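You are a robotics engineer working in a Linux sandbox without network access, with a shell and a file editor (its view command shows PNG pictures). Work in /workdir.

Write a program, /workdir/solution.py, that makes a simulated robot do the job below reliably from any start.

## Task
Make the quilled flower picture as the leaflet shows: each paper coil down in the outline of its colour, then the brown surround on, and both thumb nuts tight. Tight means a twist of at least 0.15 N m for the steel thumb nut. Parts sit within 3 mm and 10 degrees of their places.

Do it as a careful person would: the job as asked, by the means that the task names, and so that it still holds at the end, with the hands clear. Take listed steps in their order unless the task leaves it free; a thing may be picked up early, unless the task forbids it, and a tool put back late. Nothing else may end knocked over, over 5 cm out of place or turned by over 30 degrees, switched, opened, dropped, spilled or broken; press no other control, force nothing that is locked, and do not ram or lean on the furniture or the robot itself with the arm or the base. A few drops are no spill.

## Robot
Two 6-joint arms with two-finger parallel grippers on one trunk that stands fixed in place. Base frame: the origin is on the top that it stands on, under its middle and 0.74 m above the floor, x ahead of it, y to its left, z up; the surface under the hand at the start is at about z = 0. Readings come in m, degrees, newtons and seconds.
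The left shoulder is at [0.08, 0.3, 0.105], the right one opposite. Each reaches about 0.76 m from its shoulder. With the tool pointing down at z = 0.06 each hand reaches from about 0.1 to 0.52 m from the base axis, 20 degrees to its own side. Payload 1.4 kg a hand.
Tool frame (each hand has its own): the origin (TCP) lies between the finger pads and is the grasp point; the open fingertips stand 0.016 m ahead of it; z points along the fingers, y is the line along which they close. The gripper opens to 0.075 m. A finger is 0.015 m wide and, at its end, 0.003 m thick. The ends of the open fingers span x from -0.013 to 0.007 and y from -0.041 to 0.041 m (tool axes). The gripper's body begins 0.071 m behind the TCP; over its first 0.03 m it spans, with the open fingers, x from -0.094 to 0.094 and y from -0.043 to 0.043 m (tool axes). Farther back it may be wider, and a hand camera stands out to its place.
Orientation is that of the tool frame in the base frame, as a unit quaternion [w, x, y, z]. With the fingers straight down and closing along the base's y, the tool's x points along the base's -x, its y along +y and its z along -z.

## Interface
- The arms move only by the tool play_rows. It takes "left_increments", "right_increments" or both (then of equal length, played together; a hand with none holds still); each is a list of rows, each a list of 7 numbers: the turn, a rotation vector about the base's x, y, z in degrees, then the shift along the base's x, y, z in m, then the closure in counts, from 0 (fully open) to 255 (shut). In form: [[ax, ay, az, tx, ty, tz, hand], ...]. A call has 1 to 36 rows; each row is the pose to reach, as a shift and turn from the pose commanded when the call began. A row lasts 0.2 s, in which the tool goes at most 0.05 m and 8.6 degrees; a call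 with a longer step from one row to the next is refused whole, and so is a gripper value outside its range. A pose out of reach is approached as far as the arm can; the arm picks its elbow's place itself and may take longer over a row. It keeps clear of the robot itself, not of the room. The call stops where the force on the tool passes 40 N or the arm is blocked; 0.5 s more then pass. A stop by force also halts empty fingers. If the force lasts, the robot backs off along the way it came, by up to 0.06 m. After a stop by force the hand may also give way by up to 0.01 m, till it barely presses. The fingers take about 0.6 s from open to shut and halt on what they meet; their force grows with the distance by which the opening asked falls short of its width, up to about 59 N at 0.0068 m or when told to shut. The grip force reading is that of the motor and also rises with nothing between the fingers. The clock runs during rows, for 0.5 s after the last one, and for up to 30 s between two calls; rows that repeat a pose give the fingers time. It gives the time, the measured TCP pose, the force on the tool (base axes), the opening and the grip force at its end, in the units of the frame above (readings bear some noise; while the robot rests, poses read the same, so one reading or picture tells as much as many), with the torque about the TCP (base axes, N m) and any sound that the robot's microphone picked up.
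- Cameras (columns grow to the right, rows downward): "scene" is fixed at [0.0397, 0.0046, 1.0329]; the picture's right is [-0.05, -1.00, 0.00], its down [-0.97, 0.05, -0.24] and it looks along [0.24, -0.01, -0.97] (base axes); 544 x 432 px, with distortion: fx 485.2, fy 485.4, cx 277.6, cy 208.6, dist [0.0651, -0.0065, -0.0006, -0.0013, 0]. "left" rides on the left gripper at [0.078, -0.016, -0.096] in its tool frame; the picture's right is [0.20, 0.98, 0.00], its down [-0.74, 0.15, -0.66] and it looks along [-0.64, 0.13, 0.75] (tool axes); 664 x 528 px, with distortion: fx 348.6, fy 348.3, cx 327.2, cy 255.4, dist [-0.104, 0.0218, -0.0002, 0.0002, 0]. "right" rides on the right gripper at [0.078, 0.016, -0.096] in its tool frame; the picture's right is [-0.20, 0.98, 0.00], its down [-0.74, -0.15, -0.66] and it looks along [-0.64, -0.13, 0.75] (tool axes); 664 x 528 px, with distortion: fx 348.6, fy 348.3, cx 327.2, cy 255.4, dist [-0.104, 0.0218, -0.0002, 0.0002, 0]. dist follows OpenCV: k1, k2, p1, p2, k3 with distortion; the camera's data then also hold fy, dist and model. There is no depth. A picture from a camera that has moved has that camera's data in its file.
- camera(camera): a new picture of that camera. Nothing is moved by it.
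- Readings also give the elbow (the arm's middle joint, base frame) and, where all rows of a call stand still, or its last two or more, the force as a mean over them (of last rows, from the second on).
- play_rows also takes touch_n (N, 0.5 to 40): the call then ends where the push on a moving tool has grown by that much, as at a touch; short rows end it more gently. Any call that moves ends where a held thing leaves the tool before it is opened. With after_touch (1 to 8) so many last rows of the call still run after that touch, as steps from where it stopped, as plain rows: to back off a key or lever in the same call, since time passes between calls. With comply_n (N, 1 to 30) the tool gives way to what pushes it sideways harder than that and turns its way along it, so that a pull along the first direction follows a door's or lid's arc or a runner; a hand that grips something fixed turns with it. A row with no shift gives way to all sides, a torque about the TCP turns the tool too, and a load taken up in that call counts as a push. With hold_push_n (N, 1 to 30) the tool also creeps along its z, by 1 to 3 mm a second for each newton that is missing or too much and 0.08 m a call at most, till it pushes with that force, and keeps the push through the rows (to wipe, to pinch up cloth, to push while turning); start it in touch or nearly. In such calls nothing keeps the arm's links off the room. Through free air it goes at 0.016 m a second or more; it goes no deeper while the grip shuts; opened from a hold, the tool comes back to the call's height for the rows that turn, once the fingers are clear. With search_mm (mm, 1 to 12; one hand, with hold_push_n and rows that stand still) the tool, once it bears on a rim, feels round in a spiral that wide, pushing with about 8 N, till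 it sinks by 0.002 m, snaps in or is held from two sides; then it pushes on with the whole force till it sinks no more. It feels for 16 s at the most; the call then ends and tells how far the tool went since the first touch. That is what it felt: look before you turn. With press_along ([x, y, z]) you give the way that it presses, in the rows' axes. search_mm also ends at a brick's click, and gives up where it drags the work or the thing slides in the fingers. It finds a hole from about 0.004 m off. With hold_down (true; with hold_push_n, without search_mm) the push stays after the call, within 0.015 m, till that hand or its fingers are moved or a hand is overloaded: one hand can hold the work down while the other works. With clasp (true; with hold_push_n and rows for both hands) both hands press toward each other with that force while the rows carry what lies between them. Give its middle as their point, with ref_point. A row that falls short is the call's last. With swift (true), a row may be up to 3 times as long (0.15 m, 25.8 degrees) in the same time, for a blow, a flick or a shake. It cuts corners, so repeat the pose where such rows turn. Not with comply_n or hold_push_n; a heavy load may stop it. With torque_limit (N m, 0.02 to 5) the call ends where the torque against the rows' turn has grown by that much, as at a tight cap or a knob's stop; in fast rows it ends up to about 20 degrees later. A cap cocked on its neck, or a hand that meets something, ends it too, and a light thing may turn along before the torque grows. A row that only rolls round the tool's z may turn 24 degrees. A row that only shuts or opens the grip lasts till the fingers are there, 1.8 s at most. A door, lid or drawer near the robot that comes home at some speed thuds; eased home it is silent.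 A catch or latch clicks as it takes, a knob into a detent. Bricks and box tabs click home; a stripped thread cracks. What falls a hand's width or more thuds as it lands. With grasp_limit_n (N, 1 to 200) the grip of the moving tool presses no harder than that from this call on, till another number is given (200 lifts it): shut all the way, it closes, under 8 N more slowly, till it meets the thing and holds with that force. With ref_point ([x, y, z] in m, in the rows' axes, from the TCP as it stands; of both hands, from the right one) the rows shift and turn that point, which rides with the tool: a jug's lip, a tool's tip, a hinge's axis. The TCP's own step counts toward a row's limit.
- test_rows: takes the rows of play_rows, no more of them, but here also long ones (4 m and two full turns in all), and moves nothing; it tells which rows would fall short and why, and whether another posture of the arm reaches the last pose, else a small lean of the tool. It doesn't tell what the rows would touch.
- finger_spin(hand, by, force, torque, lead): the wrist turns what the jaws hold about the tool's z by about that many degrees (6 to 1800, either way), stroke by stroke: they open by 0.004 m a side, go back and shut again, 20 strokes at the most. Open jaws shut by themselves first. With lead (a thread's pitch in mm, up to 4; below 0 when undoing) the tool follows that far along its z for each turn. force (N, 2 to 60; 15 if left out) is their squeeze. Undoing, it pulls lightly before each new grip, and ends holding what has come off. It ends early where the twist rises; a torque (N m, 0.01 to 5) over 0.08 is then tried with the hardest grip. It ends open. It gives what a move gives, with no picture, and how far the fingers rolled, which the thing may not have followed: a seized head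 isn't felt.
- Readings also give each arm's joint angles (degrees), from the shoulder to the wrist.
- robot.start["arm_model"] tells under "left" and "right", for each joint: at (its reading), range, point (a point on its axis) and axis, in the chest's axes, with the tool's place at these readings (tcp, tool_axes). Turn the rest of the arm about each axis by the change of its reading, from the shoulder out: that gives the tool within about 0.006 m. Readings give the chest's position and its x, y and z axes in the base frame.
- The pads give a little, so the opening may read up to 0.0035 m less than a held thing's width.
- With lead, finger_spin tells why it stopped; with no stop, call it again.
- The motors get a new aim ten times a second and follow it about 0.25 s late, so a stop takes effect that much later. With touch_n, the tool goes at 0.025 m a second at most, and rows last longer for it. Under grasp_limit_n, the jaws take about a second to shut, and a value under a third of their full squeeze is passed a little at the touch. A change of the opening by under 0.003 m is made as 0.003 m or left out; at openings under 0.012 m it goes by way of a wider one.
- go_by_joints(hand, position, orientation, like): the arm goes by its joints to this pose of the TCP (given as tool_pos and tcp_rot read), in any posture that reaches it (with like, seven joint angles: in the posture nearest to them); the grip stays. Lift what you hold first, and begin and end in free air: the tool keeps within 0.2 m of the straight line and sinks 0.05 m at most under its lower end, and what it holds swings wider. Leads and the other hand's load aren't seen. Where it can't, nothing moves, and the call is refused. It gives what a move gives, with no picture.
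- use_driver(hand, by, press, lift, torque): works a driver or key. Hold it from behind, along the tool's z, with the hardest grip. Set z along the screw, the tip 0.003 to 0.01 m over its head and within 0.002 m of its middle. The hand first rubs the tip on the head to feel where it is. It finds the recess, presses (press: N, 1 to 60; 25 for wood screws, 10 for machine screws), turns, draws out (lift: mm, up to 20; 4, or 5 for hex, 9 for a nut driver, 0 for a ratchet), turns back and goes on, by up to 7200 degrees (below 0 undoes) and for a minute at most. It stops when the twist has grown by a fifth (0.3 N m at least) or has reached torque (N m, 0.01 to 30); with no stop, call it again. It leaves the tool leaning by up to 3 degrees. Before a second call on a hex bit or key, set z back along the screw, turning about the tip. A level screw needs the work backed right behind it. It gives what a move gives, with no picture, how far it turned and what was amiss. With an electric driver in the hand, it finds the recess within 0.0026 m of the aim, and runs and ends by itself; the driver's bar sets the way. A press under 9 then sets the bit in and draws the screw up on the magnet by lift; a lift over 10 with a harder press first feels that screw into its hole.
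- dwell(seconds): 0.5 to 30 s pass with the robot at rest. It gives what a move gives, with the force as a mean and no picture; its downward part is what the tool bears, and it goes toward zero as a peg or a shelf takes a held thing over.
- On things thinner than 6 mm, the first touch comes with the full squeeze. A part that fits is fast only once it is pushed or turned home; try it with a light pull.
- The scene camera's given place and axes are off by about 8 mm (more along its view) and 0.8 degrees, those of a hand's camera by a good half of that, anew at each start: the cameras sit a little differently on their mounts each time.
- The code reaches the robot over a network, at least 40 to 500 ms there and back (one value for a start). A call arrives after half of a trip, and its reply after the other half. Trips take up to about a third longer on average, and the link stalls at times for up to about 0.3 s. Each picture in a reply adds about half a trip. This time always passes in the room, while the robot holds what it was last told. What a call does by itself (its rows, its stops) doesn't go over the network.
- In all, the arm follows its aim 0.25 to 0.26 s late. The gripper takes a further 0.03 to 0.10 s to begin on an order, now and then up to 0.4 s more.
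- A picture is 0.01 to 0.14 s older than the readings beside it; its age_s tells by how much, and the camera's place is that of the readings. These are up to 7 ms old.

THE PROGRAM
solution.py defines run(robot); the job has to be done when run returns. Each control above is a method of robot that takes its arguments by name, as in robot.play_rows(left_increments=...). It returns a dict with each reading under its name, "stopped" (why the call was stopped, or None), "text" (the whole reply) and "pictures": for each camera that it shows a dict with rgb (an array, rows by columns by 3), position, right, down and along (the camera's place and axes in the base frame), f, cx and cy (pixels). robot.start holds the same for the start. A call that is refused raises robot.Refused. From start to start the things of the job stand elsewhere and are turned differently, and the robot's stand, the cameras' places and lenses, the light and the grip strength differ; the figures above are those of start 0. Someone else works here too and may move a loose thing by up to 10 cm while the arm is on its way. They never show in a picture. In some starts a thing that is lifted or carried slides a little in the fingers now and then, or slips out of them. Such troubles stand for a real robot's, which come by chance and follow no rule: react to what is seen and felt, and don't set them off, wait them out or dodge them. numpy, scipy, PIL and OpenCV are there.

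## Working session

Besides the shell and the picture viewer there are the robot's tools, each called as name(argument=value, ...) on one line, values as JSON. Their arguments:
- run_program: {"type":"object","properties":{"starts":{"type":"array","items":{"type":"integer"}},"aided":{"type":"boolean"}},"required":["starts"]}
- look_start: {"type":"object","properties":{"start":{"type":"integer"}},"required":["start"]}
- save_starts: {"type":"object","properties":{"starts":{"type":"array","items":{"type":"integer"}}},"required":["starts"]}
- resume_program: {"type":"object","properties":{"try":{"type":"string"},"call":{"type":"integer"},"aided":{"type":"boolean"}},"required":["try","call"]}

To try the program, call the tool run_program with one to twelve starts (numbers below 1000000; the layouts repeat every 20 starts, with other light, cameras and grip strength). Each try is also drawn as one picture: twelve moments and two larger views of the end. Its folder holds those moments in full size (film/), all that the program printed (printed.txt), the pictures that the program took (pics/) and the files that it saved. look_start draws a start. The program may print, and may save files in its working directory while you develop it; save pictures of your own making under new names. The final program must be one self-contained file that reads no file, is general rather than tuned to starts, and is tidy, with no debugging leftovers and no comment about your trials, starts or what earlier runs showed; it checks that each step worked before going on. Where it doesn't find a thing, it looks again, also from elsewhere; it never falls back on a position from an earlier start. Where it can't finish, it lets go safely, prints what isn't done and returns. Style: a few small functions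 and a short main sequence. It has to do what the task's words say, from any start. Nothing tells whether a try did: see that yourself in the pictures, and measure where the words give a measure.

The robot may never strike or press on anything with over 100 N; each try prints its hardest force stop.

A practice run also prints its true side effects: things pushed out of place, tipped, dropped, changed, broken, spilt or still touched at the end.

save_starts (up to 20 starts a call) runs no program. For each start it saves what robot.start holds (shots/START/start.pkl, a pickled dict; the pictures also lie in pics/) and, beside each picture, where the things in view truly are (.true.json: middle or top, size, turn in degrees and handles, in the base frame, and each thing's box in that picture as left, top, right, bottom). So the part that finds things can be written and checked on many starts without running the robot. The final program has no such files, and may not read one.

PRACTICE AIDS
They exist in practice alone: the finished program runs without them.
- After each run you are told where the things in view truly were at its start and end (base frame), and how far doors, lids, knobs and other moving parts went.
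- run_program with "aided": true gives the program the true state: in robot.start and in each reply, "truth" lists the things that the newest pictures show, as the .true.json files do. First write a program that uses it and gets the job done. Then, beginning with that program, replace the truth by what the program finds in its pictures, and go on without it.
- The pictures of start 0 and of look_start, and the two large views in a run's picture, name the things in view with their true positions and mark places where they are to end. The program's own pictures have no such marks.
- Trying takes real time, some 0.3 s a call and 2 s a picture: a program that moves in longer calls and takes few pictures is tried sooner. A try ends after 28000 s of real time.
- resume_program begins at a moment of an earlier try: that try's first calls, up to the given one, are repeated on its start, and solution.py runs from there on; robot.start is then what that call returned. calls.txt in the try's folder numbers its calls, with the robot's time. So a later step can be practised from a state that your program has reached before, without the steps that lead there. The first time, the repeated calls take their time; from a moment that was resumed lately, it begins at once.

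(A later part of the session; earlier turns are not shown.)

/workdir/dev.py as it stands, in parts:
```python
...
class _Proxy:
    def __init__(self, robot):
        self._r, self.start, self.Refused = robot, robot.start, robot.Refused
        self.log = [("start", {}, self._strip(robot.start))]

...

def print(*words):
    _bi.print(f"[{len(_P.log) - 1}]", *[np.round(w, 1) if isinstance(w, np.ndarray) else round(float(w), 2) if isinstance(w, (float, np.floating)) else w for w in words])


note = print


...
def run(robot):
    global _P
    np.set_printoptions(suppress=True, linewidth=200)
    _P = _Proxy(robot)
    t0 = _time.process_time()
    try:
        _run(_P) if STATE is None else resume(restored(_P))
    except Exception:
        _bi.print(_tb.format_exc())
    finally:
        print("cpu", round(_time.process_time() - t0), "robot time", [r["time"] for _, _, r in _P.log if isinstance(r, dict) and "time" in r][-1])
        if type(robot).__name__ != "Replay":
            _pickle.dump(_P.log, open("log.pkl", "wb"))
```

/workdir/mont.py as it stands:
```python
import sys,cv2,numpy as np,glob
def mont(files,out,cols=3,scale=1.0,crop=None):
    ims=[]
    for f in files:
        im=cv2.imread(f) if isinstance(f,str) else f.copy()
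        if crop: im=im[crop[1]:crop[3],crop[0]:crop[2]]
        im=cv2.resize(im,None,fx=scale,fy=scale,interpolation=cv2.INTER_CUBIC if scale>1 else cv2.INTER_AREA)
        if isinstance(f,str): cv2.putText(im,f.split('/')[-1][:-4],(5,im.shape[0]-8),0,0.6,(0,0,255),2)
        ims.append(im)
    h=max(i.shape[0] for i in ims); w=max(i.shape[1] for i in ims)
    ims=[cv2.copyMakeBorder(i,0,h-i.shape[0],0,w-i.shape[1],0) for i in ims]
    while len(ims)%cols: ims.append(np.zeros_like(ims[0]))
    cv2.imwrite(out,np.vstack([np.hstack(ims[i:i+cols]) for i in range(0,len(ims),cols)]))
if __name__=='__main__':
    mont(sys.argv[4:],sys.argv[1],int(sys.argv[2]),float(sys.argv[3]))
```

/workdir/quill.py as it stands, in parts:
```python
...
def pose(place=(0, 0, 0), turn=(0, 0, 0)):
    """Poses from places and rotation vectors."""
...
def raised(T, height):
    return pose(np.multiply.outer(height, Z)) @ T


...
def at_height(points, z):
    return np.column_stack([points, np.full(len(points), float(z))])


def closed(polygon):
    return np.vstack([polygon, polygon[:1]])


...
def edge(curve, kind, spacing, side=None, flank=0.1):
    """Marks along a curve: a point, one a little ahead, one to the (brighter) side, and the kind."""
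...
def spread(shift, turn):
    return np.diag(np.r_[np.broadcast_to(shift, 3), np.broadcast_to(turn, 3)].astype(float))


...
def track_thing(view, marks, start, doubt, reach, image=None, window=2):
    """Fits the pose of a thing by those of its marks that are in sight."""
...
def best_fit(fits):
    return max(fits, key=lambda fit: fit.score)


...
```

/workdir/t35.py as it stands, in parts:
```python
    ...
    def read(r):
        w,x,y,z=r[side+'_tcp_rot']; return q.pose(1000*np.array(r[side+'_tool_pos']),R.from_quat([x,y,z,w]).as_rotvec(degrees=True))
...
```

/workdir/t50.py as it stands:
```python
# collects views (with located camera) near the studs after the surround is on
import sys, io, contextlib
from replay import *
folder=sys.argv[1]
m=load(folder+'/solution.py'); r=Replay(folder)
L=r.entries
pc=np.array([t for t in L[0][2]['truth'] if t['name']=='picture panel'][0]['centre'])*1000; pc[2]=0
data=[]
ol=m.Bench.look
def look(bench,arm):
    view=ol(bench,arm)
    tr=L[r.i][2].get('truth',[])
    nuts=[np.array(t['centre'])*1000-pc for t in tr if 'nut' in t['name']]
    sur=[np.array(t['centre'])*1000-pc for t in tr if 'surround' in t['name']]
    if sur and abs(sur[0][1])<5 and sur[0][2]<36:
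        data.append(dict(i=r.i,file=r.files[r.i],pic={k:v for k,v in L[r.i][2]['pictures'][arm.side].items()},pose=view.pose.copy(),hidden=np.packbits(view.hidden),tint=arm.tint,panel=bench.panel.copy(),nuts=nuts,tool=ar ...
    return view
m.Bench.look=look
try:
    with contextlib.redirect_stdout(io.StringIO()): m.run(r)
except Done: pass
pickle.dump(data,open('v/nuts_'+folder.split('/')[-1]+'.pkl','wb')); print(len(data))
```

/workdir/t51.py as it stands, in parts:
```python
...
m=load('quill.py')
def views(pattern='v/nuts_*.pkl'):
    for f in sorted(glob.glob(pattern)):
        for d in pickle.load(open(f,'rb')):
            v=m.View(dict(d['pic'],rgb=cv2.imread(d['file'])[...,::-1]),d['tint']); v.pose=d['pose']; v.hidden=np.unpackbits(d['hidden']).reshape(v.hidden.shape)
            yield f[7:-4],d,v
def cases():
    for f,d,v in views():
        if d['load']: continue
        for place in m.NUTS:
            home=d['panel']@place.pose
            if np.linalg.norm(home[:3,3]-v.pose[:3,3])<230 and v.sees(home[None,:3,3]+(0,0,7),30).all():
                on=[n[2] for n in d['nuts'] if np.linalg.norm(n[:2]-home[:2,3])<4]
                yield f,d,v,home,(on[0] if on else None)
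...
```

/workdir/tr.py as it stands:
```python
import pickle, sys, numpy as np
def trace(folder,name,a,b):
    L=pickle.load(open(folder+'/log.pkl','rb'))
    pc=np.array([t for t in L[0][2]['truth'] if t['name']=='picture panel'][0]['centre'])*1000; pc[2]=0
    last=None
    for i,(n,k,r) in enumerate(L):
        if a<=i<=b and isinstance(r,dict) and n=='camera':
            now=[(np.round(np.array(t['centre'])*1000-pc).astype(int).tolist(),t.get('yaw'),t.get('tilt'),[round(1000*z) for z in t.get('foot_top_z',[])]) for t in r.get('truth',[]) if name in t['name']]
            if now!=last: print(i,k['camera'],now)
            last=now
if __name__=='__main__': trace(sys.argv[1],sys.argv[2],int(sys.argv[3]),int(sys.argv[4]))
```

run_program(starts=[0,1,6,13], aided=true)

```text
start 0: the program ran to its end; ended at 1327 s after 745 calls; force stops 0; side effects: none; picture: runs/014_start0/film.png
truly, at the start (base frame, m): centre coil middle [0.316, -0.114, 0.025], turned -16.0 degrees; petal coil middle [0.227, -0.306, 0.025], turned 160.0 degrees; petal coil middle [0.335, -0.174, 0.025], turned -49.0 degrees; petal coil middle [0.198, -0.111, 0.011], turned 79.0 degrees; petal coil middle [0.398, -0.178, 0.025], turned -9.0 degrees; petal coil middle [0.335, -0.306, 0.025], turned -89.0 degrees; leaf coil middle [0.362, -0.071, 0.025], turned -71.0 degrees; bud coil middle [0.218, -0.263, 0.025], turned -88.0 degrees; leaf coil middle [0.53, -0.15, 0.025], turned 55.0 degrees; bud coil middle [0.505, -0.013, 0.025], turned 46.0 degrees; picture surround middle [0.335, 0.35, 0.03], turned -90.0 degrees; steel thumb nut middle [0.537, 0.13, 0.023], turned 1.0 degrees; steel thumb nut middle [0.507, 0.261, 0.023], turned -9.0 degrees; quilling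 board middle [0.38, 0.085, 0.013], turned -90.0 degrees; picture panel middle [0.335, 0.085, 0.034], turned -90.0 degrees; quilling leaflet middle [0.669, 0.108, 0.133], turned -91.0 degrees
truly, at the end (base frame, m): centre coil middle [0.356, 0.085, 0.037], turned 108.0 degrees; petal coil middle [0.398, 0.085, 0.037], turned 0.0 degrees; petal coil middle [0.369, 0.045, 0.037], turned -72.0 degrees; petal coil middle [0.323, 0.061, 0.037], turned -144.0 degrees; petal coil middle [0.322, 0.109, 0.037], turned 144.0 degrees; petal coil middle [0.368, 0.124, 0.037], turned 72.0 degrees; leaf coil middle [0.275, 0.054, 0.037], turned -70.0 degrees; bud coil middle [0.312, 0.151, 0.037], turned 33.0 degrees; leaf coil middle [0.275, 0.115, 0.037], turned 70.0 degrees; bud coil middle [0.312, 0.019, 0.037], turned 45.0 degrees; picture surround middle [0.336, 0.085, 0.034], turned -90.0 degrees; steel thumb nut middle [0.336, -0.018, 0.047], turned -28.0 degrees; steel thumb nut middle [0.336, 0.188, 0.047], turned -66.0 degrees; orange t-shirt middle [0.394, 0.657, 0.038], its own corners (two of the hem, then the upper outer ends) [[0.35, 0.672, 0.005], [0.405, 0.675, 0.005], [0.493, 0.676, 0.005], [0.349, 0.605, 0.005]], the middle of its top edge [0.424, 0.655, 0.061], 19% lying open; grey shirt tray middle [0.4, 0.665, 0.043], turned -90.0 degrees
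.9
[626]    off 61.5 [-0.  -0.3 -0.8] [-0.  -0.3 -0.8] [3.0, -4.0, 0.4]
[628]   in hand 0.79 [0.1 0.  5.4] free 0.81 [ 0.6 -0.5 -1.1  1.8 -1.1] 23.9
[628]    off 53.0 [-0.1  0.   4.4] [-0.1  0.   4.4] [1.4, -2.9, 7.7]
[630]   in hand 0.68 [-0.  -0.   5.4] free 0.67 [ 3.  -0.7 -3.8  0.5  1.3] 23.9
[630]    off 61.5 [-1.1 -0.5  0.1] [-1.1 -0.5  0.1] [-2.2, 3.2, -1.5]
[632]   in hand 0.66 [-0.1 -0.   9.8] free 0.67 [ 2.6 -0.7 -3.3  0.7  0.9] 23.9
[632]    off 61.5 [-1.  -0.7  1.2] [-1.  -0.7  1.2] [-4.9, 6.0, -2.9]
[634]   in hand 0.63 [0.  0.1 5.6] free 0.66 [ 2.1 -0.7 -2.7  1.3  0.6] 23.9
[634]    off 61.5 [-1.   0.   0.5] [-1.   0.   0.5] [0.4, -0.7, -0.6]
[636]   in hand 0.78 [-0.  -0.1 -0.2] free 0.76 [ 2.3 -0.6 -3.   0.9  0.6] 23.9
[636]    off 53.0 [-0.2  0.3  4.4] [-0.2  0.3  4.4] [-0.3, -0.7, 4.6]
[638]   in hand 0.73 [-0.1 -0.2  1. ] free 0.72 [ 1.6 -0.4 -2.   1.3 -0.1] 23.9
[638]    off 61.5 [ 1.7  1.2 -0.5] [ 1.7  1.2 -0.5] [-0.4, 0.8, -0.9]
[640]   in hand 0.75 [0.1 0.1 6.7] free 0.76 [ 2.2 -0.6 -2.8  1.1  0.6] 23.9
[640]    off 61.5 [0.9 0.5 0.6] [0.9 0.5 0.6] [-2.6, 2.9, -0.8]
[642]   in hand 0.73 [0.  0.1 5.2] free 0.73 [ 2.7 -0.7 -3.4  0.9  1. ] 23.9
[642]    off 61.5 [0.5 0.3 0.4] [0.5 0.3 0.4] [0.3, 0.1, -0.4]
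[644]   in hand 0.77 [-0.1  0.   1.1] free 0.76 [ 2.9 -0.7 -3.5  0.3  1.4] 23.9
[644]    off 53.0 [ 0.1 -0.8 -1.5] [ 0.1 -0.8 -1.5] [-0.7, 0.8, -1.4]
[648] inspect steel True [-1.4  0.5  2.3] 0.0
[653]   turned 53.39 0 [-0.1 -0.6 -0.1  0.4] [2.5, -4.4, 2.6] 0.09
[659]   turned 53.23 0 [ 0.6 -0.1  0.6  0.4] [4.5, -6.8, 4.2] 0.09
[666]   turned 53.03 0 [ 0.5  0.9 -0.9  0.7] [-3.9, 6.1, -2.5] 0.07
[672]   turned 52.65 0 [ 0.8  0.7 -0.8  0.7] [-0.8, 1.1, 0.6] 0.08
[679]   turned 52.04 0 [ 0.6  0.5 -0.3  0.8] [4.1, -7.4, 0.3] 0.1
[685]   turned 51.36 0 [0.8 0.2 1.1 0.7] [4.2, -5.8, 3.9] 0.01
[691]   turned 51.7 0 [ 0.7  0.7 -0.3  0.2] [3.5, -6.6, 2.6] 0.07
[697]   turned 51.07 0 [0.2 0.5 0.1 0.6] [3.6, -5.2, 2.4] 0.07
[703]   turned 50.38 0 [1.3 0.9 0.8 0.8] [1.5, -3.5, 2.3] 0.05
[710]   turned 50.44 0 [ 0.3  0.6 -1.   0.5] [-4.0, 7.6, -2.1] 0.01
[717]   turned 49.54 0 [ 0.7  0.4 -0.5  0.8] [4.4, -7.7, 0.9] 0.09
[723]   turned 49.31 0 [0.9 0.8 0.7 0.6] [3.6, -6.5, 3.4] 0.09
[729]   turned 49.24 0 [ 1.1  1.4 -0.1  0.9] [-0.6, 0.8, 1.2] 0.02
[736]   turned 48.33 1 [-0.6 -1.5 -0.  22.3] [-2.0, 4.7, -2.4] -0.03
[741]   turned 48.64 2 [  0.6  -0.5  -0.1 140.3] [2.5, -0.9, 0.9] -0.01
[745] The picture is finished.
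[745] cpu 42 robot time 1326.5

start 1: the program ran to its end; ended at 1368 s after 806 calls; force stops 0; side effects: none; picture: runs/014_start1/film.png
truly, at the start (base frame, m): centre coil middle [0.189, -0.074, 0.009], turned 66.0 degrees; petal coil middle [0.193, -0.155, 0.011], turned 33.0 degrees; petal coil middle [0.41, -0.258, 0.025], turned -59.0 degrees; petal coil middle [0.28, -0.024, 0.025], turned 173.0 degrees; petal coil middle [0.51, -0.203, 0.025], turned -115.0 degrees; petal coil middle [0.451, -0.283, 0.011], turned -26.0 degrees; leaf coil middle [0.436, -0.05, 0.025], turned 0.0 degrees; bud coil middle [0.204, -0.229, 0.009], turned 89.0 degrees; leaf coil middle [0.356, -0.103, 0.025], turned 81.0 degrees; bud coil middle [0.539, -0.042, 0.025], turned 13.0 degrees; picture surround middle [0.335, 0.4, 0.03], turned -90.0 degrees; steel thumb nut middle [0.481, 0.284, 0.023], turned -69.0 degrees; steel thumb nut middle [0.534, 0.188, 0.023], turned -180.0 degrees; quilling board middle [0.38, 0.135, 0.013], turned -90.0 degrees; picture panel middle [0.335, 0.135, 0.034], turned -90.0 degrees; quilling leaflet middle [0.664, 0.051, 0.133], turned -91.0 degrees
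truly, at the end (base frame, m): centre coil middle [0.355, 0.136, 0.037], turned 90.0 degrees; petal coil middle [0.397, 0.136, 0.037], turned 0.0 degrees; petal coil middle [0.368, 0.097, 0.037], turned -73.0 degrees; petal coil middle [0.321, 0.111, 0.037], turned -145.0 degrees; petal coil middle [0.322, 0.16, 0.037], turned 144.0 degrees; petal coil middle [0.369, 0.175, 0.037], turned 71.0 degrees; leaf coil middle [0.275, 0.167, 0.037], turned 69.0 degrees; bud coil middle [0.312, 0.202, 0.037], turned -28.0 degrees; leaf coil middle [0.274, 0.105, 0.037], turned 109.0 degrees; bud coil middle [0.311, 0.07, 0.037], turned -169.0 degrees; picture surround middle [0.336, 0.135, 0.034], turned -90.0 degrees; steel thumb nut middle [0.337, 0.239, 0.047], turned 144.0 degrees; steel thumb nut middle [0.335, 0.033, 0.047], turned -86.0 degrees; orange t-shirt middle [0.394, 0.707, 0.038], its own corners (two of the hem, then the upper outer ends) [[0.35, 0.722, 0.005], [0.405, 0.725, 0.005], [0.493, 0.726, 0.005], [0.349, 0.655, 0.005]], the middle of its top edge [0.424, 0.705, 0.061], 19% lying open; grey shirt tray middle [0.4, 0.715, 0.043], turned -90.0 degrees; picture panel middle [0.336, 0.136, 0.034], turned -91.0 degrees
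   turned 53.6 0 [ 0.   2.5 -0.6  0.9] [3.8, -1.0, -0.7] 0.07
[614]   turned 53.39 0 [ 0.   2.  -0.4  0.7] [4.9, -0.9, 0.4] 0.07
[621]   turned 52.51 0 [-0.   1.6 -0.8  0.8] [4.3, -0.7, 0.8] 0.11
[628]   turned 52.0 0 [-0.1  1.6 -0.6  0.8] [6.0, -2.0, 0.3] 0.06
[634]   turned 51.69 0 [-0.1  2.3 -0.5  0.8] [1.5, 0.4, 0.2] 0.02
[641]   turned 51.32 0 [ 0.1  2.2 -0.5  1. ] [2.2, -1.1, 0.3] 0.04
[648]   turned 51.13 0 [ 0.1  2.2 -0.9  0.9] [2.2, 0.2, 1.3] 0.01
[655]   turned 50.19 0 [ 0.1  1.4 -0.3  0.3] [4.1, -0.5, 0.9] 0.05
[661]   turned 50.2 0 [ 0.1  1.8 -0.2  0.7] [5.0, -0.6, 0.1] 0.09
[668]   turned 49.62 0 [-0.   1.4 -0.2  0.7] [3.4, -0.8, 0.7] 0.05
[674]   turned 49.4 0 [ 0.2  2.5 -0.7  0.9] [2.2, -1.2, 0.0] 0.09
[680]   turned 48.85 1 [-1.2  2.1 -0.2 40.1] [-1.9, 0.7, 0.2] -0.06
[686]   turned 48.01 2 [ -0.7  -3.2   0.9 156.6] [2.8, -1.1, 1.4] -0.08
[694]   close 0.54 [-0.7 -0.1  0.3 -1.3  1.6  0.9]
[694] steel left final [199.2  53.   23. ] 0 tilt 0
[698]   gripped [ 0.8 -0.4  0.2] [ 0.2 -0.2  0.3]
[702]   in hand 0.71 [-0.2  0.2 -5.1] free 0.7 [ 0.5 -0.  -0.5 -0.3  0.8] 23.6
[704]   in hand 0.72 [ 0.   0.  -0.6] free 0.72 [ 0.7 -0.1 -0.7 -0.2  1. ] 23.6
[704]    off 61.5 [ 0.2 -0.   0.7] [ 0.2 -0.   0.7] [0.0, 0.1, 1.0]
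[706]   in hand 0.7 [ 0.  0. -2.] free 0.7 [ 0.9 -0.2 -1.   0.1  1.3] 23.6
[706]    off 53.0 [ 0.2 -0.3  0.3] [ 0.2 -0.3  0.3] [0.5, 0.8, 0.0]
[710] inspect steel True [-1.4  0.3  2.3] 0.0
[715]   turned 53.43 0 [-1.2 -1.4 -0.3  0.3] [5.6, -5.5, 4.2] 0.03
[721]   turned 53.38 0 [ 0.5 -0.1 -0.9  0.9] [3.8, -3.2, 1.0] 0.1
[727]   turned 52.77 0 [0.3 0.9 0.  0.2] [0.8, -0.4, 1.5] -0.03
[733]   turned 52.36 0 [ 0.3  0.9 -0.2  0.3] [4.4, -5.5, 2.8] 0.04
[739]   turned 52.08 0 [ 1.   0.6 -1.   0.4] [4.1, -4.1, 0.3] 0.07
[746]   turned 51.42 0 [1.1 0.9 0.2 0.9] [3.3, -3.0, 0.8] 0.06
[752]   turned 51.3 0 [ 0.7  1.1 -0.1  0.6] [-0.9, 1.1, -0.4] 0.01
[759]   turned 50.51 0 [ 0.7  0.6 -0.5  0.8] [2.5, -3.6, 0.1] 0.06
[765]   turned 50.3 0 [ 0.2  0.3 -0.5  0.4] [2.4, -1.5, 1.3] 0.09
[771]   turned 50.16 0 [ 0.7  0.9 -0.4  0.5] [5.4, -4.5, 3.6] 0.04
[778]   turned 49.34 0 [ 0.6  1.1 -0.8  0.9] [-3.8, 3.9, 0.8] 0.07
[784]   turned 49.22 0 [ 0.4  0.5 -0.8  0.5] [4.9, -4.7, 0.3] 0.07
[790]   turned 48.79 0 [ 0.5  1.  -0.1  0.6] [3.9, -4.1, 4.2] 0.05
[796]   turned 48.2 1 [-0.3 -0.3 -0.3 18.5] [-2.7, 2.9, -0.1] -0.05
[802]   turned 47.76 2 [  1.1  -0.6  -0.1 137.8] [3.2, -2.8, 1.6] -0.08
[806] The picture is finished.
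[806] cpu 42 robot time 1367.7

start 6: the program ran to its end; ended at 1352 s after 631 calls; force stops 0; side effects: none; picture: runs/014_start6/film.png
truly, at the start (base frame, m): centre coil middle [0.339, -0.115, 0.025], turned -127.0 degrees; petal coil middle [0.273, -0.34, 0.025], turned 176.0 degrees; petal coil middle [0.333, -0.401, 0.009], turned -18.0 degrees; petal coil middle [0.189, 0.02, 0.009], turned 100.0 degrees; petal coil middle [0.342, -0.182, 0.025], turned 31.0 degrees; petal coil middle [0.468, -0.345, 0.025], turned 151.0 degrees; leaf coil middle [0.467, -0.132, 0.025], turned 108.0 degrees; bud coil middle [0.191, -0.215, 0.009], turned 124.0 degrees; leaf coil middle [0.47, -0.263, 0.025], turned 172.0 degrees; bud coil middle [0.531, 0.106, 0.025], turned 178.0 degrees; picture surround middle [0.335, 0.3, 0.03], turned -90.0 degrees; steel thumb nut middle [0.519, -0.096, 0.023], turned 12.0 degrees; steel thumb nut middle [0.517, 0.017, 0.023], turned -108.0 degrees; quilling board middle [0.38, 0.035, 0.013], turned -90.0 degrees; picture panel middle [0.335, 0.035, 0.034], turned -90.0 degrees; orange t-shirt middle [0.394, 0.607, 0.038], its own corners (two of the hem, then the upper outer ends) [[0.35, 0.622, 0.005], [0.405, 0.625, 0.005], [0.493, 0.626, 0.005], [0.349, 0.555, 0.005]], the middle of its top edge [0.424, 0.605, 0.061], 19% lying open
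truly, at the end (base frame, m): centre coil middle [0.356, 0.035, 0.037], turned -41.0 degrees; petal coil middle [0.397, 0.035, 0.037], turned 0.0 degrees; petal coil middle [0.368, -0.004, 0.037], turned -72.0 degrees; petal coil middle [0.322, 0.011, 0.037], turned -145.0 degrees; petal coil middle [0.322, 0.06, 0.037], turned 144.0 degrees; petal coil middle [0.369, 0.074, 0.037], turned 72.0 degrees; leaf coil middle [0.275, 0.004, 0.037], turned 109.0 degrees; bud coil middle [0.311, -0.03, 0.037], turned 90.0 degrees; leaf coil middle [0.275, 0.067, 0.037], turned -110.0 degrees; bud coil middle [0.312, 0.101, 0.037], turned -122.0 degrees; picture surround middle [0.336, 0.035, 0.034], turned -90.0 degrees; steel thumb nut middle [0.335, -0.068, 0.053], turned 132.0 degrees; steel thumb nut middle [0.336, 0.138, 0.047], turned -163.0 degrees; orange t-shirt middle [0.394, 0.607, 0.038], its own corners (two of the hem, then the upper outer ends) [[0.35, 0.622, 0.005], [0.405, 0.625, 0.005], [0.493, 0.626, 0.005], [0.349, 0.555, 0.005]], the middle of its top edge [0.424, 0.605, 0.061], 19% lying open; grey shirt tray middle [0.4, 0.615, 0.043], turned -90.0 degrees
8 -0.2  0.4] [3.5, -2.2, 0.6] 0.07
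[554]   turned 48.6 1 [ 0.2  1.3 -0.3 41. ] [-1.3, 3.2, -0.2] -0.13
[560]   turned 48.56 2 [  0.6  -0.4   0.1 141.2] [4.0, -0.4, 1.7] -0.11
[570]   close 0.81 [-1.5  1.9  2.8 -0.5  1.9 -1.7]
[570] steel right final [ 184.4 -130.4   24.8] 0 tilt 0
[574]   gripped [ 0.5 -0.3 -0.7] [-0.1 -0.3 -0.2]
[577]   in hand 0.67 [ 0.4  0.1 -3.8] free 0.75 [-1.6 -0.3  2.  -0.4 -0.6] 23.8
[579]   in hand 0.7 [  0.   -0.  -12.5] free 0.76 [-1.7 -0.3  2.1 -1.  -0.8] 23.8
[579]    off 61.5 [0.7 0.5 0.6] [0.7 0.5 0.6] [0.1, 1.7, 0.8]
[581]   in hand 0.7 [-0.   0.  -6.9] free 0.75 [-1.  -0.1  1.3 -0.9 -0.2] 23.8
[581]    off 61.5 [0.3 0.6 0.4] [0.3 0.6 0.4] [2.4, 0.9, 0.6]
[583]   in hand 0.73 [  0.    0.  -13.2] free 0.78 [-1.5 -0.3  1.8 -0.7 -0.7] 23.8
[583]    off 53.0 [-0.3  0.5  7.5] [-0.3  0.5  7.5] [3.5, 2.7, 13.0]
[585]   in hand 0.71 [ 0.  -0.  -1.8] free 0.74 [-0.7 -0.1  0.9 -0.6  0.2] 23.8
[585]    off 61.5 [-1.1 -0.2 -1.9] [-1.1 -0.2 -1.9] [-1.1, -1.6, -2.5]
[587]   in hand 0.71 [-0.  0. -0.] free 0.74 [-0.8 -0.1  1.1 -0.7 -0. ] 23.8
[587]    off 61.5 [-0.1  0.5 -0.4] [-0.1  0.5 -0.4] [-1.1, -1.0, -3.4]
[589]   in hand 0.73 [-0.  -0.   1.7] free 0.76 [-0.7 -0.1  0.9 -0.4  0.1] 23.8
[589]    off 53.0 [0.3 0.7 7.8] [0.3 0.7 7.8] [2.3, 4.5, 13.9]
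[591]   in hand 0.72 [ 0.  0. -1.] free 0.74 [-0.4 -0.   0.6 -0.5  0.4] 23.8
[591]    off 61.5 [ 0.6  0.6 -0.4] [ 0.6  0.6 -0.4] [-4.0, -1.9, -0.5]
[593]   in hand 0.71 [-0.  -0.   0.7] free 0.73 [-0.4 -0.1  0.6 -0.3  0.4] 23.8
[593]    off 61.5 [0.7 0.  0.6] [0.7 0.  0.6] [-2.6, -1.5, -0.9]
[595]   in hand 0.69 [ 0.  -0.  -0.2] free 0.73 [-0.9 -0.1  1.2 -0.8 -0.3] 23.8
[595]    off 53.0 [-0.5 -0.2  1.9] [-0.5 -0.2  1.9] [-1.9, -2.0, 0.7]
[599] inspect steel True [-0.9 -0.6  2.3] 0.0
[601] Setback: the nut is not on its stud
[603] inspect steel True [-0.8 -0.5  2. ] 0.0
[605] Setback: the nut is not on its stud
[607] inspect steel True [-0.8 -0.5  2. ] 0.0
[609] Setback: the nut is not on its stud
[611] inspect steel True [-0.9 -0.6  2.4] 0.0
[613] Setback: the nut is not on its stud
[615] inspect steel True [-0.9 -0.5  2.2] 0.0
[617] Setback: the nut is not on its stud
[619] inspect steel True [-0.8 -0.5  2.1] 0.0
[621] Setback: the nut is not on its stud
[623] inspect steel True [-1.  -0.7  2.6] 0.0
[625] Setback: the nut is not on its stud
[627] inspect steel True [-1.  -0.7  2.5] 0.0
[629] Setback: the nut is not on its stud
[631] Not done: 1 of the nuts.
[631] cpu 33 robot time 1351.6

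start 13: the program ran to its end; ended at 1368 s after 660 calls; force stops 0; side effects: none; picture: runs/014_start13/film.png
truly, at the start (base frame, m): centre coil middle [0.181, 0.129, 0.009], turned -129.0 degrees; petal coil middle [0.168, -0.168, 0.009], turned 156.0 degrees; petal coil middle [0.47, -0.282, 0.011], turned 170.0 degrees; petal coil middle [0.201, -0.041, 0.009], turned 114.0 degrees; petal coil middle [0.4, -0.161, 0.025], turned -42.0 degrees; petal coil middle [0.395, -0.261, 0.025], turned 51.0 degrees; leaf coil middle [0.478, -0.002, 0.025], turned -109.0 degrees; bud coil middle [0.172, -0.221, 0.009], turned 154.0 degrees; leaf coil middle [0.495, -0.191, 0.025], turned 128.0 degrees; bud coil middle [0.422, -0.082, 0.025], turned -124.0 degrees; picture surround middle [0.335, 0.4, 0.03], turned -90.0 degrees; steel thumb nut middle [0.473, 0.198, 0.023], turned -100.0 degrees; steel thumb nut middle [0.492, 0.067, 0.023], turned 101.0 degrees; quilling board middle [0.38, 0.135, 0.013], turned -90.0 degrees; picture panel middle [0.335, 0.135, 0.034], turned -90.0 degrees; quilling leaflet middle [0.669, 0.115, 0.133], turned -92.0 degrees
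truly, at the end (base frame, m): centre coil middle [0.355, 0.135, 0.037], turned -60.0 degrees; petal coil middle [0.397, 0.135, 0.037], turned 0.0 degrees; petal coil middle [0.368, 0.096, 0.037], turned -72.0 degrees; petal coil middle [0.322, 0.111, 0.037], turned -144.0 degrees; petal coil middle [0.322, 0.16, 0.037], turned 144.0 degrees; petal coil middle [0.369, 0.174, 0.037], turned 72.0 degrees; leaf coil middle [0.274, 0.104, 0.037], turned 110.0 degrees; bud coil middle [0.312, 0.201, 0.037], turned 97.0 degrees; leaf coil middle [0.275, 0.167, 0.037], turned -110.0 degrees; bud coil middle [0.312, 0.069, 0.037], turned -5.0 degrees; picture surround middle [0.336, 0.135, 0.034], turned -90.0 degrees; steel thumb nut middle [0.336, 0.238, 0.047], turned -128.0 degrees; steel thumb nut middle [0.336, 0.032, 0.047], turned -46.0 degrees; orange t-shirt middle [0.394, 0.707, 0.038], its own corners (two of the hem, then the upper outer ends) [[0.35, 0.722, 0.005], [0.405, 0.725, 0.005], [0.493, 0.726, 0.005], [0.349, 0.655, 0.005]], the middle of its top edge [0.424, 0.705, 0.061], 19% lying open; grey shirt tray middle [0.4, 0.715, 0.043], turned -90.0 degrees; picture panel middle [0.336, 0.135, 0.034], turned -90.0 degrees
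.07
[460]   turned 54.02 0 [ 0.2  1.7 -0.4  0.9] [5.0, -1.0, 1.2] 0.09
[467]   turned 53.09 0 [-0.2  2.2  0.3  0.4] [3.9, -1.7, 1.3] 0.07
[474]   turned 52.57 0 [-0.   1.7 -0.6  0.8] [2.3, -0.8, 1.1] 0.06
[481]   turned 52.28 0 [ 0.2  1.3 -0.7  0.8] [-1.7, 2.4, -0.2] 0.09
[487]   turned 51.9 0 [0.4 2.7 0.  0.4] [-0.6, -0.5, 0.6] 0.08
[493]   turned 51.22 0 [ 0.2  2.5 -0.7  0.8] [3.3, -0.4, -0.4] 0.09
[500]   turned 50.94 0 [0.2 1.6 0.  0.5] [4.3, -0.5, 0.2] 0.1
[506]   turned 50.68 0 [-0.2  2.  -0.4  0.7] [5.7, -0.5, -0.5] 0.08
[513]   turned 49.69 0 [0.3 1.9 0.2 0.5] [3.9, -1.5, -0.1] 0.06
[519]   turned 49.66 0 [ 0.2  2.5 -0.4  0.5] [4.5, -1.0, -0.9] 0.09
[526]   turned 49.01 0 [ 0.3  1.7 -0.3  0.7] [1.7, -0.2, 0.5] 0.08
[533]   turned 48.92 1 [ 0.1  0.9  0.  37.4] [-3.1, 2.7, -0.6] -0.08
[539]   turned 48.56 2 [ -0.6  -2.6   0.7 156.3] [3.0, -0.8, 0.9] -0.16
[547]   close 0.58 [-0.3 -0.2  1.1  0.4  0.6  0.1]
[547] steel left final [157.3 -68.5  23.9] 0 tilt 0
[550]   gripped [-0.  -0.4 -1. ] [ 0.1 -0.  -0.3]
[553]   in hand 0.48 [-0.6  0.   2. ] free 0.49 [ 1.7 -0.5 -1.9  1.6  1.7] 23.7
[555]   in hand 0.56 [-0.   0.   0.2] free 0.56 [ 1.6 -0.4 -1.8  1.2  1.4] 23.7
[555]    off 61.5 [ 0.2  0.2 -0.7] [ 0.2  0.2 -0.7] [3.2, -1.9, 0.7]
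[557]   in hand 0.54 [ 0.   0.1 -2.1] free 0.54 [ 0.7 -0.2 -0.8  0.9  0.6] 23.7
[557]    off 53.0 [ 0.1 -0.1  1. ] [ 0.1 -0.1  1. ] [2.8, -2.4, 0.7]
[561] inspect steel True [-1.3  0.5  3. ] 0.0
[566]   turned 53.56 0 [ 0.3  0.5 -0.1  0.6] [0.2, 0.2, 0.3] 0.08
[572]   turned 53.6 0 [0.5 0.5 0.3 0.9] [-0.9, 0.6, -0.9] 0.05
[578]   turned 52.9 0 [0.4 0.6 0.1 0.5] [1.5, 1.0, 0.0] 0.03
[584]   turned 52.45 0 [ 1.   1.9 -0.1  0.4] [-4.1, 5.8, -0.7] 0.09
[590]   turned 52.02 0 [0.9 1.3 0.4 0.5] [4.3, -5.0, 2.0] 0.07
[596]   turned 51.74 0 [ 1.2  1.5 -0.9  0.6] [3.8, -3.1, -0.2] 0.08
[603]   turned 51.17 0 [ 1.1  1.8 -0.   0.9] [3.7, -5.7, 2.3] 0.08
[610]   turned 51.32 0 [ 0.8  1.  -0.   0.6] [-1.4, 4.9, 0.4] 0.05
[617]   turned 51.33 0 [ 1.3  1.9 -0.8  0.5] [-3.2, 6.4, -0.6] 0.06
[624]   turned 50.13 0 [1.  1.1 0.9 0.9] [-3.9, 4.9, 0.8] 0.06
[630]   turned 49.58 0 [1.  0.8 0.3 0.4] [1.0, -3.2, 1.7] 0.04
[636]   turned 49.6 0 [0.6 1.2 0.1 0.4] [4.0, -3.9, 3.9] 0.06
[643]   turned 48.93 0 [ 1.   1.6 -0.5  0.6] [5.3, -4.5, 0.3] 0.06
[650]   turned 48.06 1 [-0.2 -0.8  0.4 33.2] [-3.2, 4.4, -0.1] -0.09
[656]   turned 47.74 2 [ -0.4  -1.1   0.7 151.6] [3.4, -2.2, 2.0] -0.13
[660] The picture is finished.
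[660] cpu 31 robot time 1368.2
```

```bash
cd /workdir; python - <<'E'
s=open('dev.py').read()
s=s.replace('''def print(*words):
    _bi.print(f"[{len(_P.log) - 1}]", *[np.round(w, 1) if isinstance(w, np.ndarray) else round(float(w), 2) if isinstance(w, (float, np.floating)) else w for w in words])


note = print
''','''_NOTES = []


def note(*words):
    _NOTES.append(" ".join([f"[{len(_P.log) - 1}]"] + [str(np.round(w, 1) if isinstance(w, np.ndarray) else round(float(w), 2) if isinstance(w, (float, np.floating)) else w) for w in words]))
    if str(words[0]).startswith("Setback") and _P.shown < 8:
        _P.shown += 1
        _bi.print(_NOTES[-1][:110])


def print(*words):
    note(*words)
    if not str(words[0]).startswith("Setback"):
        _bi.print(_NOTES[-1])
''').replace('self._r, self.start,','self.shown = 0\n        self._r, self.start,').replace('''            _pickle.dump(_P.log, open("log.pkl", "wb"))''','''            _pickle.dump(_P.log, open("log.pkl", "wb"))
            open("notes.txt", "w").write("\\n".join(_NOTES) + "\\n")''')
open('dev.py','w').write(s)
E
for s in 0 1 6 13; do echo == $s; grep "Setback\|False" runs/014_start$s/printed.txt | cut -c1-120 | head -6;  grep "gripped" runs/014_start$s/printed.txt | awk '{printf "%s ", $NF}'; echo; grep "  close" runs/014_start$s/printed.txt | awk '{printf "%s ", $3}'; echo; done; (python t50.py runs/014_start0; python t50.py runs/014_start1) & (python t50.py runs/014_start6; python t50.py runs/014_start13); wait; python t49.py runs/014_start6 570,601 .6
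```

```text
== 0
[47] inspect yellow False [3.  0.4 1.7] 7.03
[49] inspect yellow False [ 0.7 -0.1  2.2] 16.78
[51] inspect yellow False [ 0.4 -0.1  3.1] 16.62
[53] inspect yellow False [2.6 0.5 2.3] 7.04
[55] inspect yellow False [ 0.5 -0.2  2.5] 16.72
[57] inspect yellow False [ 0.4 -0.1  3.1] 16.38
0.7] 0.4] -0.3] -0.1] 0.2] -0.2] -0.6] -0.3] -0.1] 0.7] 0.4] -0.4] -0.4] -0.1] -0.3] -0.1] -0.5] 0.1] 0.2] -0.1] -0.7] 
0.98 0.8 0.99 0.98 0.99 0.98 0.99 0.97 0.99 0.34 0.36 0.75 0.26 0.27 0.82 0.98 1.0 0.99 0.82 0.8 0.67 0.84 
== 1
[419] inspect teal False [-2.2  0.9  4.7] 0.44
0.1] -0.8] -0.3] 0.2] 0.] -0.5] -0.3] -0.3] -0.2] 0.7] -0.3] -0.2] 0.1] 0.3] -0.2] -0.1] -0.1] 0.1] -0.3] -0.2] -0.2] 0.4] -0.3] -0.3] 0.3] 
0.96 0.99 0.98 0.03 -0.03 0.93 0.98 0.57 0.97 0.99 1.0 0.98 0.98 1.0 1.0 0.88 1.0 0.14 0.13 0.67 0.69 0.99 0.96 0.51 0.54 
== 6
[64] Setback: the orange part is not where it was
[436] Setback: the steel part is not where it was
[601] Setback: the nut is not on its stud
[605] Setback: the nut is not on its stud
[609] Setback: the nut is not on its stud
[613] Setback: the nut is not on its stud
-0.3] 0.] -0.3] -0.3] -0.3] 0.4] -0.1] 0.2] -0.1] -0.3] -0.3] -0.1] 0.5] -0.1] -0.3] ] 0.1] -0.2] 
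0.96 0.37 0.36 0.99 1.0 1.0 1.0 0.33 0.37 0.74 0.83 0.99 0.99 1.0 1.0 0.99 0.99 0.93 0.81 
== 13
[201] Setback: the left arm stopped: stopped in row 3 (left hand): the held thing left the tool; the commanded pose is n
-0.1] 0.] 0.4] -0.4] 0.6] -0.5] -0.1] ] 0.1] 0.1] 0.1] 0.2] ] -1.4] 0.3] -0.3] -0.2] -0.3] 
0.97 0.99 0.99 0.98 0.99 1.0 0.99 0.99 0.99 0.98 0.98 1.0 0.99 0.96 0.99 0.7 0.58 
57
61
46
46
570 tool [ 184.6 -132.5   48.6] step [-0.4 -0.6 -0.2  0.1  0.2 -0.1] panel [-0.2  0.4  0.   0.   0.   0.1] 333
601 tool [   0.6 -105.6   79.9] step [ 0.4 -0.1  0.3  0.   0.1 -0.2] panel [ 0.4  0.4  0.   0.   0.  -0.4] 397
```

View /workdir/v/a.png

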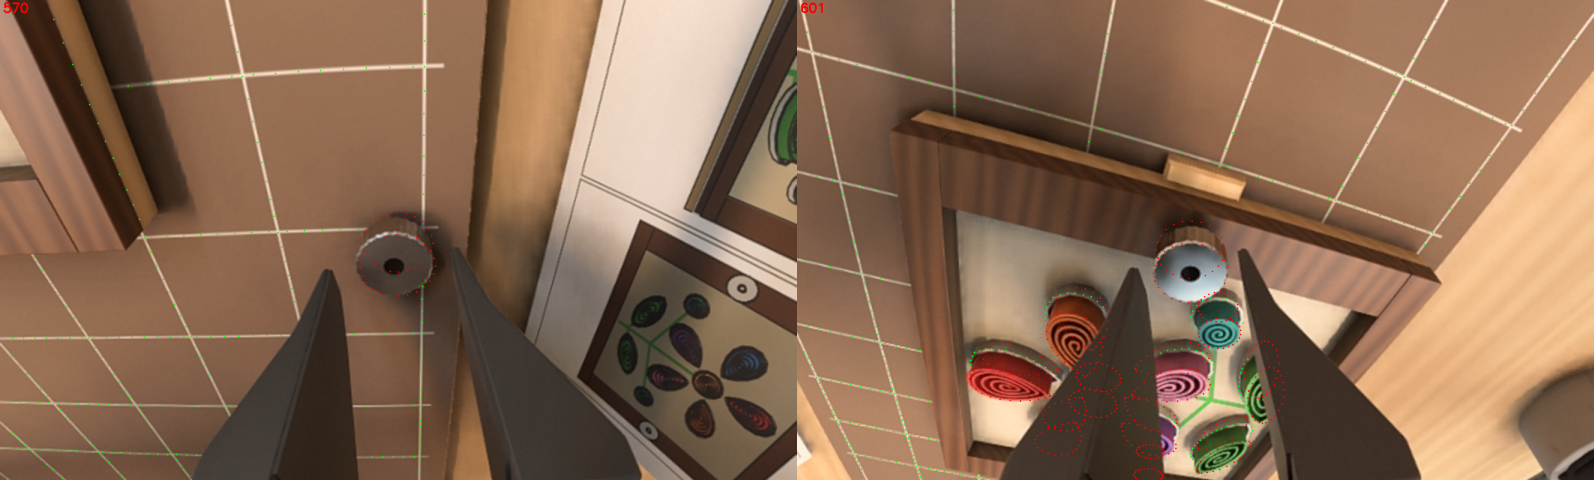

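```bash
cd /workdir; awk -F'[][]' '$2>=20 && $2<=75' runs/014_start0/printed.txt | cut -c1-150; python tr.py runs/014_start0 centre 20 75 | cut -c1-100
```

```text
[28]   close 0.98 [-0.3 -0.2 -0.2  0.5 -0.1  1.9]
[28] yellow left final [ -19.8 -199.6   24.2] 1 tilt 0
[32]   gripped [ 0.8 -0.2  0.5] [ 0.2 -0.4  0.7]
[35]   in hand 0.86 [ -1.3   0.5 -11.3] free 0.88 [ 1.4 -0.3 -1.6  0.3  0.7] 23.2
[37]   in hand 0.86 [-0.   0.  -1.3] free 0.89 [ 1.3 -0.3 -1.5  0.1  0.7] 23.2
[37]    off 46.0 [-0.6  1.1 -0.8] [-0.6  1.1 -0.8] [2.6, -2.2, 0.0]
[39]   in hand 0.86 [ 0. -0.  0.] free 0.89 [ 1.5 -0.3 -1.8  0.1  0.7] 23.2
[39]    off 46.0 [-0.6  1.1 -0.8] [-0.6  1.1 -0.8] [2.7, -2.2, 0.5]
[41]   in hand 0.84 [ 0.  -0.  -1.2] free 0.88 [ 1.3 -0.3 -1.6  0.2  0.9] 23.2
[41]    off 46.0 [0.4 0.3 0.3] [0.4 0.3 0.3] [-0.8, 1.3, -1.2]
[43]   in hand 0.42 [-3.   0.2 12.7] free 0.4 [ 3.1  1.9 -3.4  2.3 -3.9] 23.2
[43]    off 36.5 [ 3.8 -2.1  1.7] [ 3.8 -2.1  1.7] [3.6, -1.9, 3.6]
[47] inspect yellow False [3.  0.4 1.7] 7.03
[49] inspect yellow False [ 0.7 -0.1  2.2] 16.78
[51] inspect yellow False [ 0.4 -0.1  3.1] 16.62
[53] inspect yellow False [2.6 0.5 2.3] 7.04
[55] inspect yellow False [ 0.5 -0.2  2.5] 16.72
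[57] inspect yellow False [ 0.4 -0.1  3.1] 16.38
[62]   close 0.8 [ 0.9  0.2 -0.6  0.4 -0.5  2.5]
[62] yellow left relay [21.5 -0.1 38.2] 17 tilt 10
[66]   gripped [-0.5 -0.   1.4] [-0.5 -0.6  0.4]
[67] Setback: the left arm stopped: stopped in row 3 (left hand): the held thing left the tool; the commanded pose is now the measured one
[72] inspect yellow True [ 0.4 -0.  -1.2] 0.43
20 right [([-19, -199, 25], -16.0, 0, [16, 33])]
32 left [([-19, -200, 26], -16.0, 0, [17, 35])]
35 left [([21, 0, 59], 107.0, 0, [51, 68])]
37 left [([18, 2, 47], 107.0, 1, [38, 56])]
39 left [([18, 2, 47], 107.0, 1, [39, 56])]
41 left [([19, 1, 48], 107.0, 1, [40, 57])]
43 left [([19, 1, 41], 107.0, 12, [29, 53])]
47 left [([20, 0, 39], 107.0, 17, [26, 52])]
66 left [([20, 0, 39], 107.0, 16, [26, 52])]
72 left [([20, 0, 37], 108.0, 0, [28, 45])]
```

```bash
cd /workdir; cat > t52.py <<'E'
from t51 import *
from numpy.linalg import norm
np.set_printoptions(suppress=True,linewidth=200,precision=2)
C=list(cases())
H=[]
for f,d,v in views():
    if d['load']=='steel' and d['i']%4<2:
        t=min(d['nuts'],key=lambda n:norm(n-d['tool'][:3,3])); true=(np.linalg.inv(d['tool'])@np.r_[t,1])[:3]
        if '013_start13' in f and true[2]<10: continue
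        v.pose=d['mount']; v.hidden[:]=0; H.append((v,true))
print(len(C),len(H))
def ridge(v):
    if not hasattr(v,'ridge'):
        g=np.concatenate([cv2.Sobel(v.log,-1,1,0),cv2.Sobel(v.log,-1,0,1)],-1); v.ridge=np.log(norm(g,axis=-1)+.3)
    return v.ridge
def test(name,r0,r1,flank,side=None):
    marks=np.vstack([m.edge(m.at_height(m.closed(r*m.COMPASS),7),m.BRIGHT_LINE,sp,flank=flank) for r,sp in ((r0,.6),(r1,1.2))])
    if side:
        n0=round(2*np.pi*r0*.996/.6)
        marks[:n0,3]=(-1,1,0)[::-1] if False else (0,1,-1)
        marks[n0:,3]=(-1,1,0)
        if side<0: marks[:,3]=marks[:,3,::-1]
    fit=lambda v,start,doubt,reach:m.best_fit(m.track_thing(v,marks,start,doubt,s*reach,ridge(v)) for s in (0,.4,1))
    rows=[]
    for f,d,v,home,z in C:
        F=m.best_fit(fit(v,m.raised(home,-s),m.spread((.3,.3,2),0),2) for s in (0,3,6))
        rows.append((d['i'],z or 0,F.pose[2,3],F.score,norm((F.pose-home)[:2,3])))
    R=np.array(rows); on=R[R[:,1]>0]; off=R[R[:,1]==0]
    hs=[]
    for v,true in H:
        F=fit(v,m.pose(true+(1,0,0))@m.DOWN,m.spread((1.5,.7,0),0),5); hs.append(np.r_[F.score,(F.pose[:3,3]-true)[:2]])
    hs=np.array(hs)
    print(name,r0,r1,flank,side,'zerr',np.percentile(on[:,2]-on[:,1],[0,10,50,90,100]),'xy',np.percentile(on[:,4],[50,100]),'on',np.percentile(on[:,3],[0,10,50]),'off',np.percentile(off[:,3],[50,100]),'| hand',hs[:,0].min().round(2),hs.mean(0),hs.std(0)[1:])
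import sys
for a in eval(sys.argv[1]): test('',*a)
E
python t52.py "[(3,11.75,.6),(3,12,.6)]" & python t52.py "[(3,11.75,.6,1),(3,11.75,.6,-1)]"; wait
```

```text
bash:  6100 Killed                     python t52.py "[(3,11.75,.6,1),(3,11.75,.6,-1)]"
bash:  6099 Killed                     python t52.py "[(3,11.75,.6),(3,12,.6)]"
```

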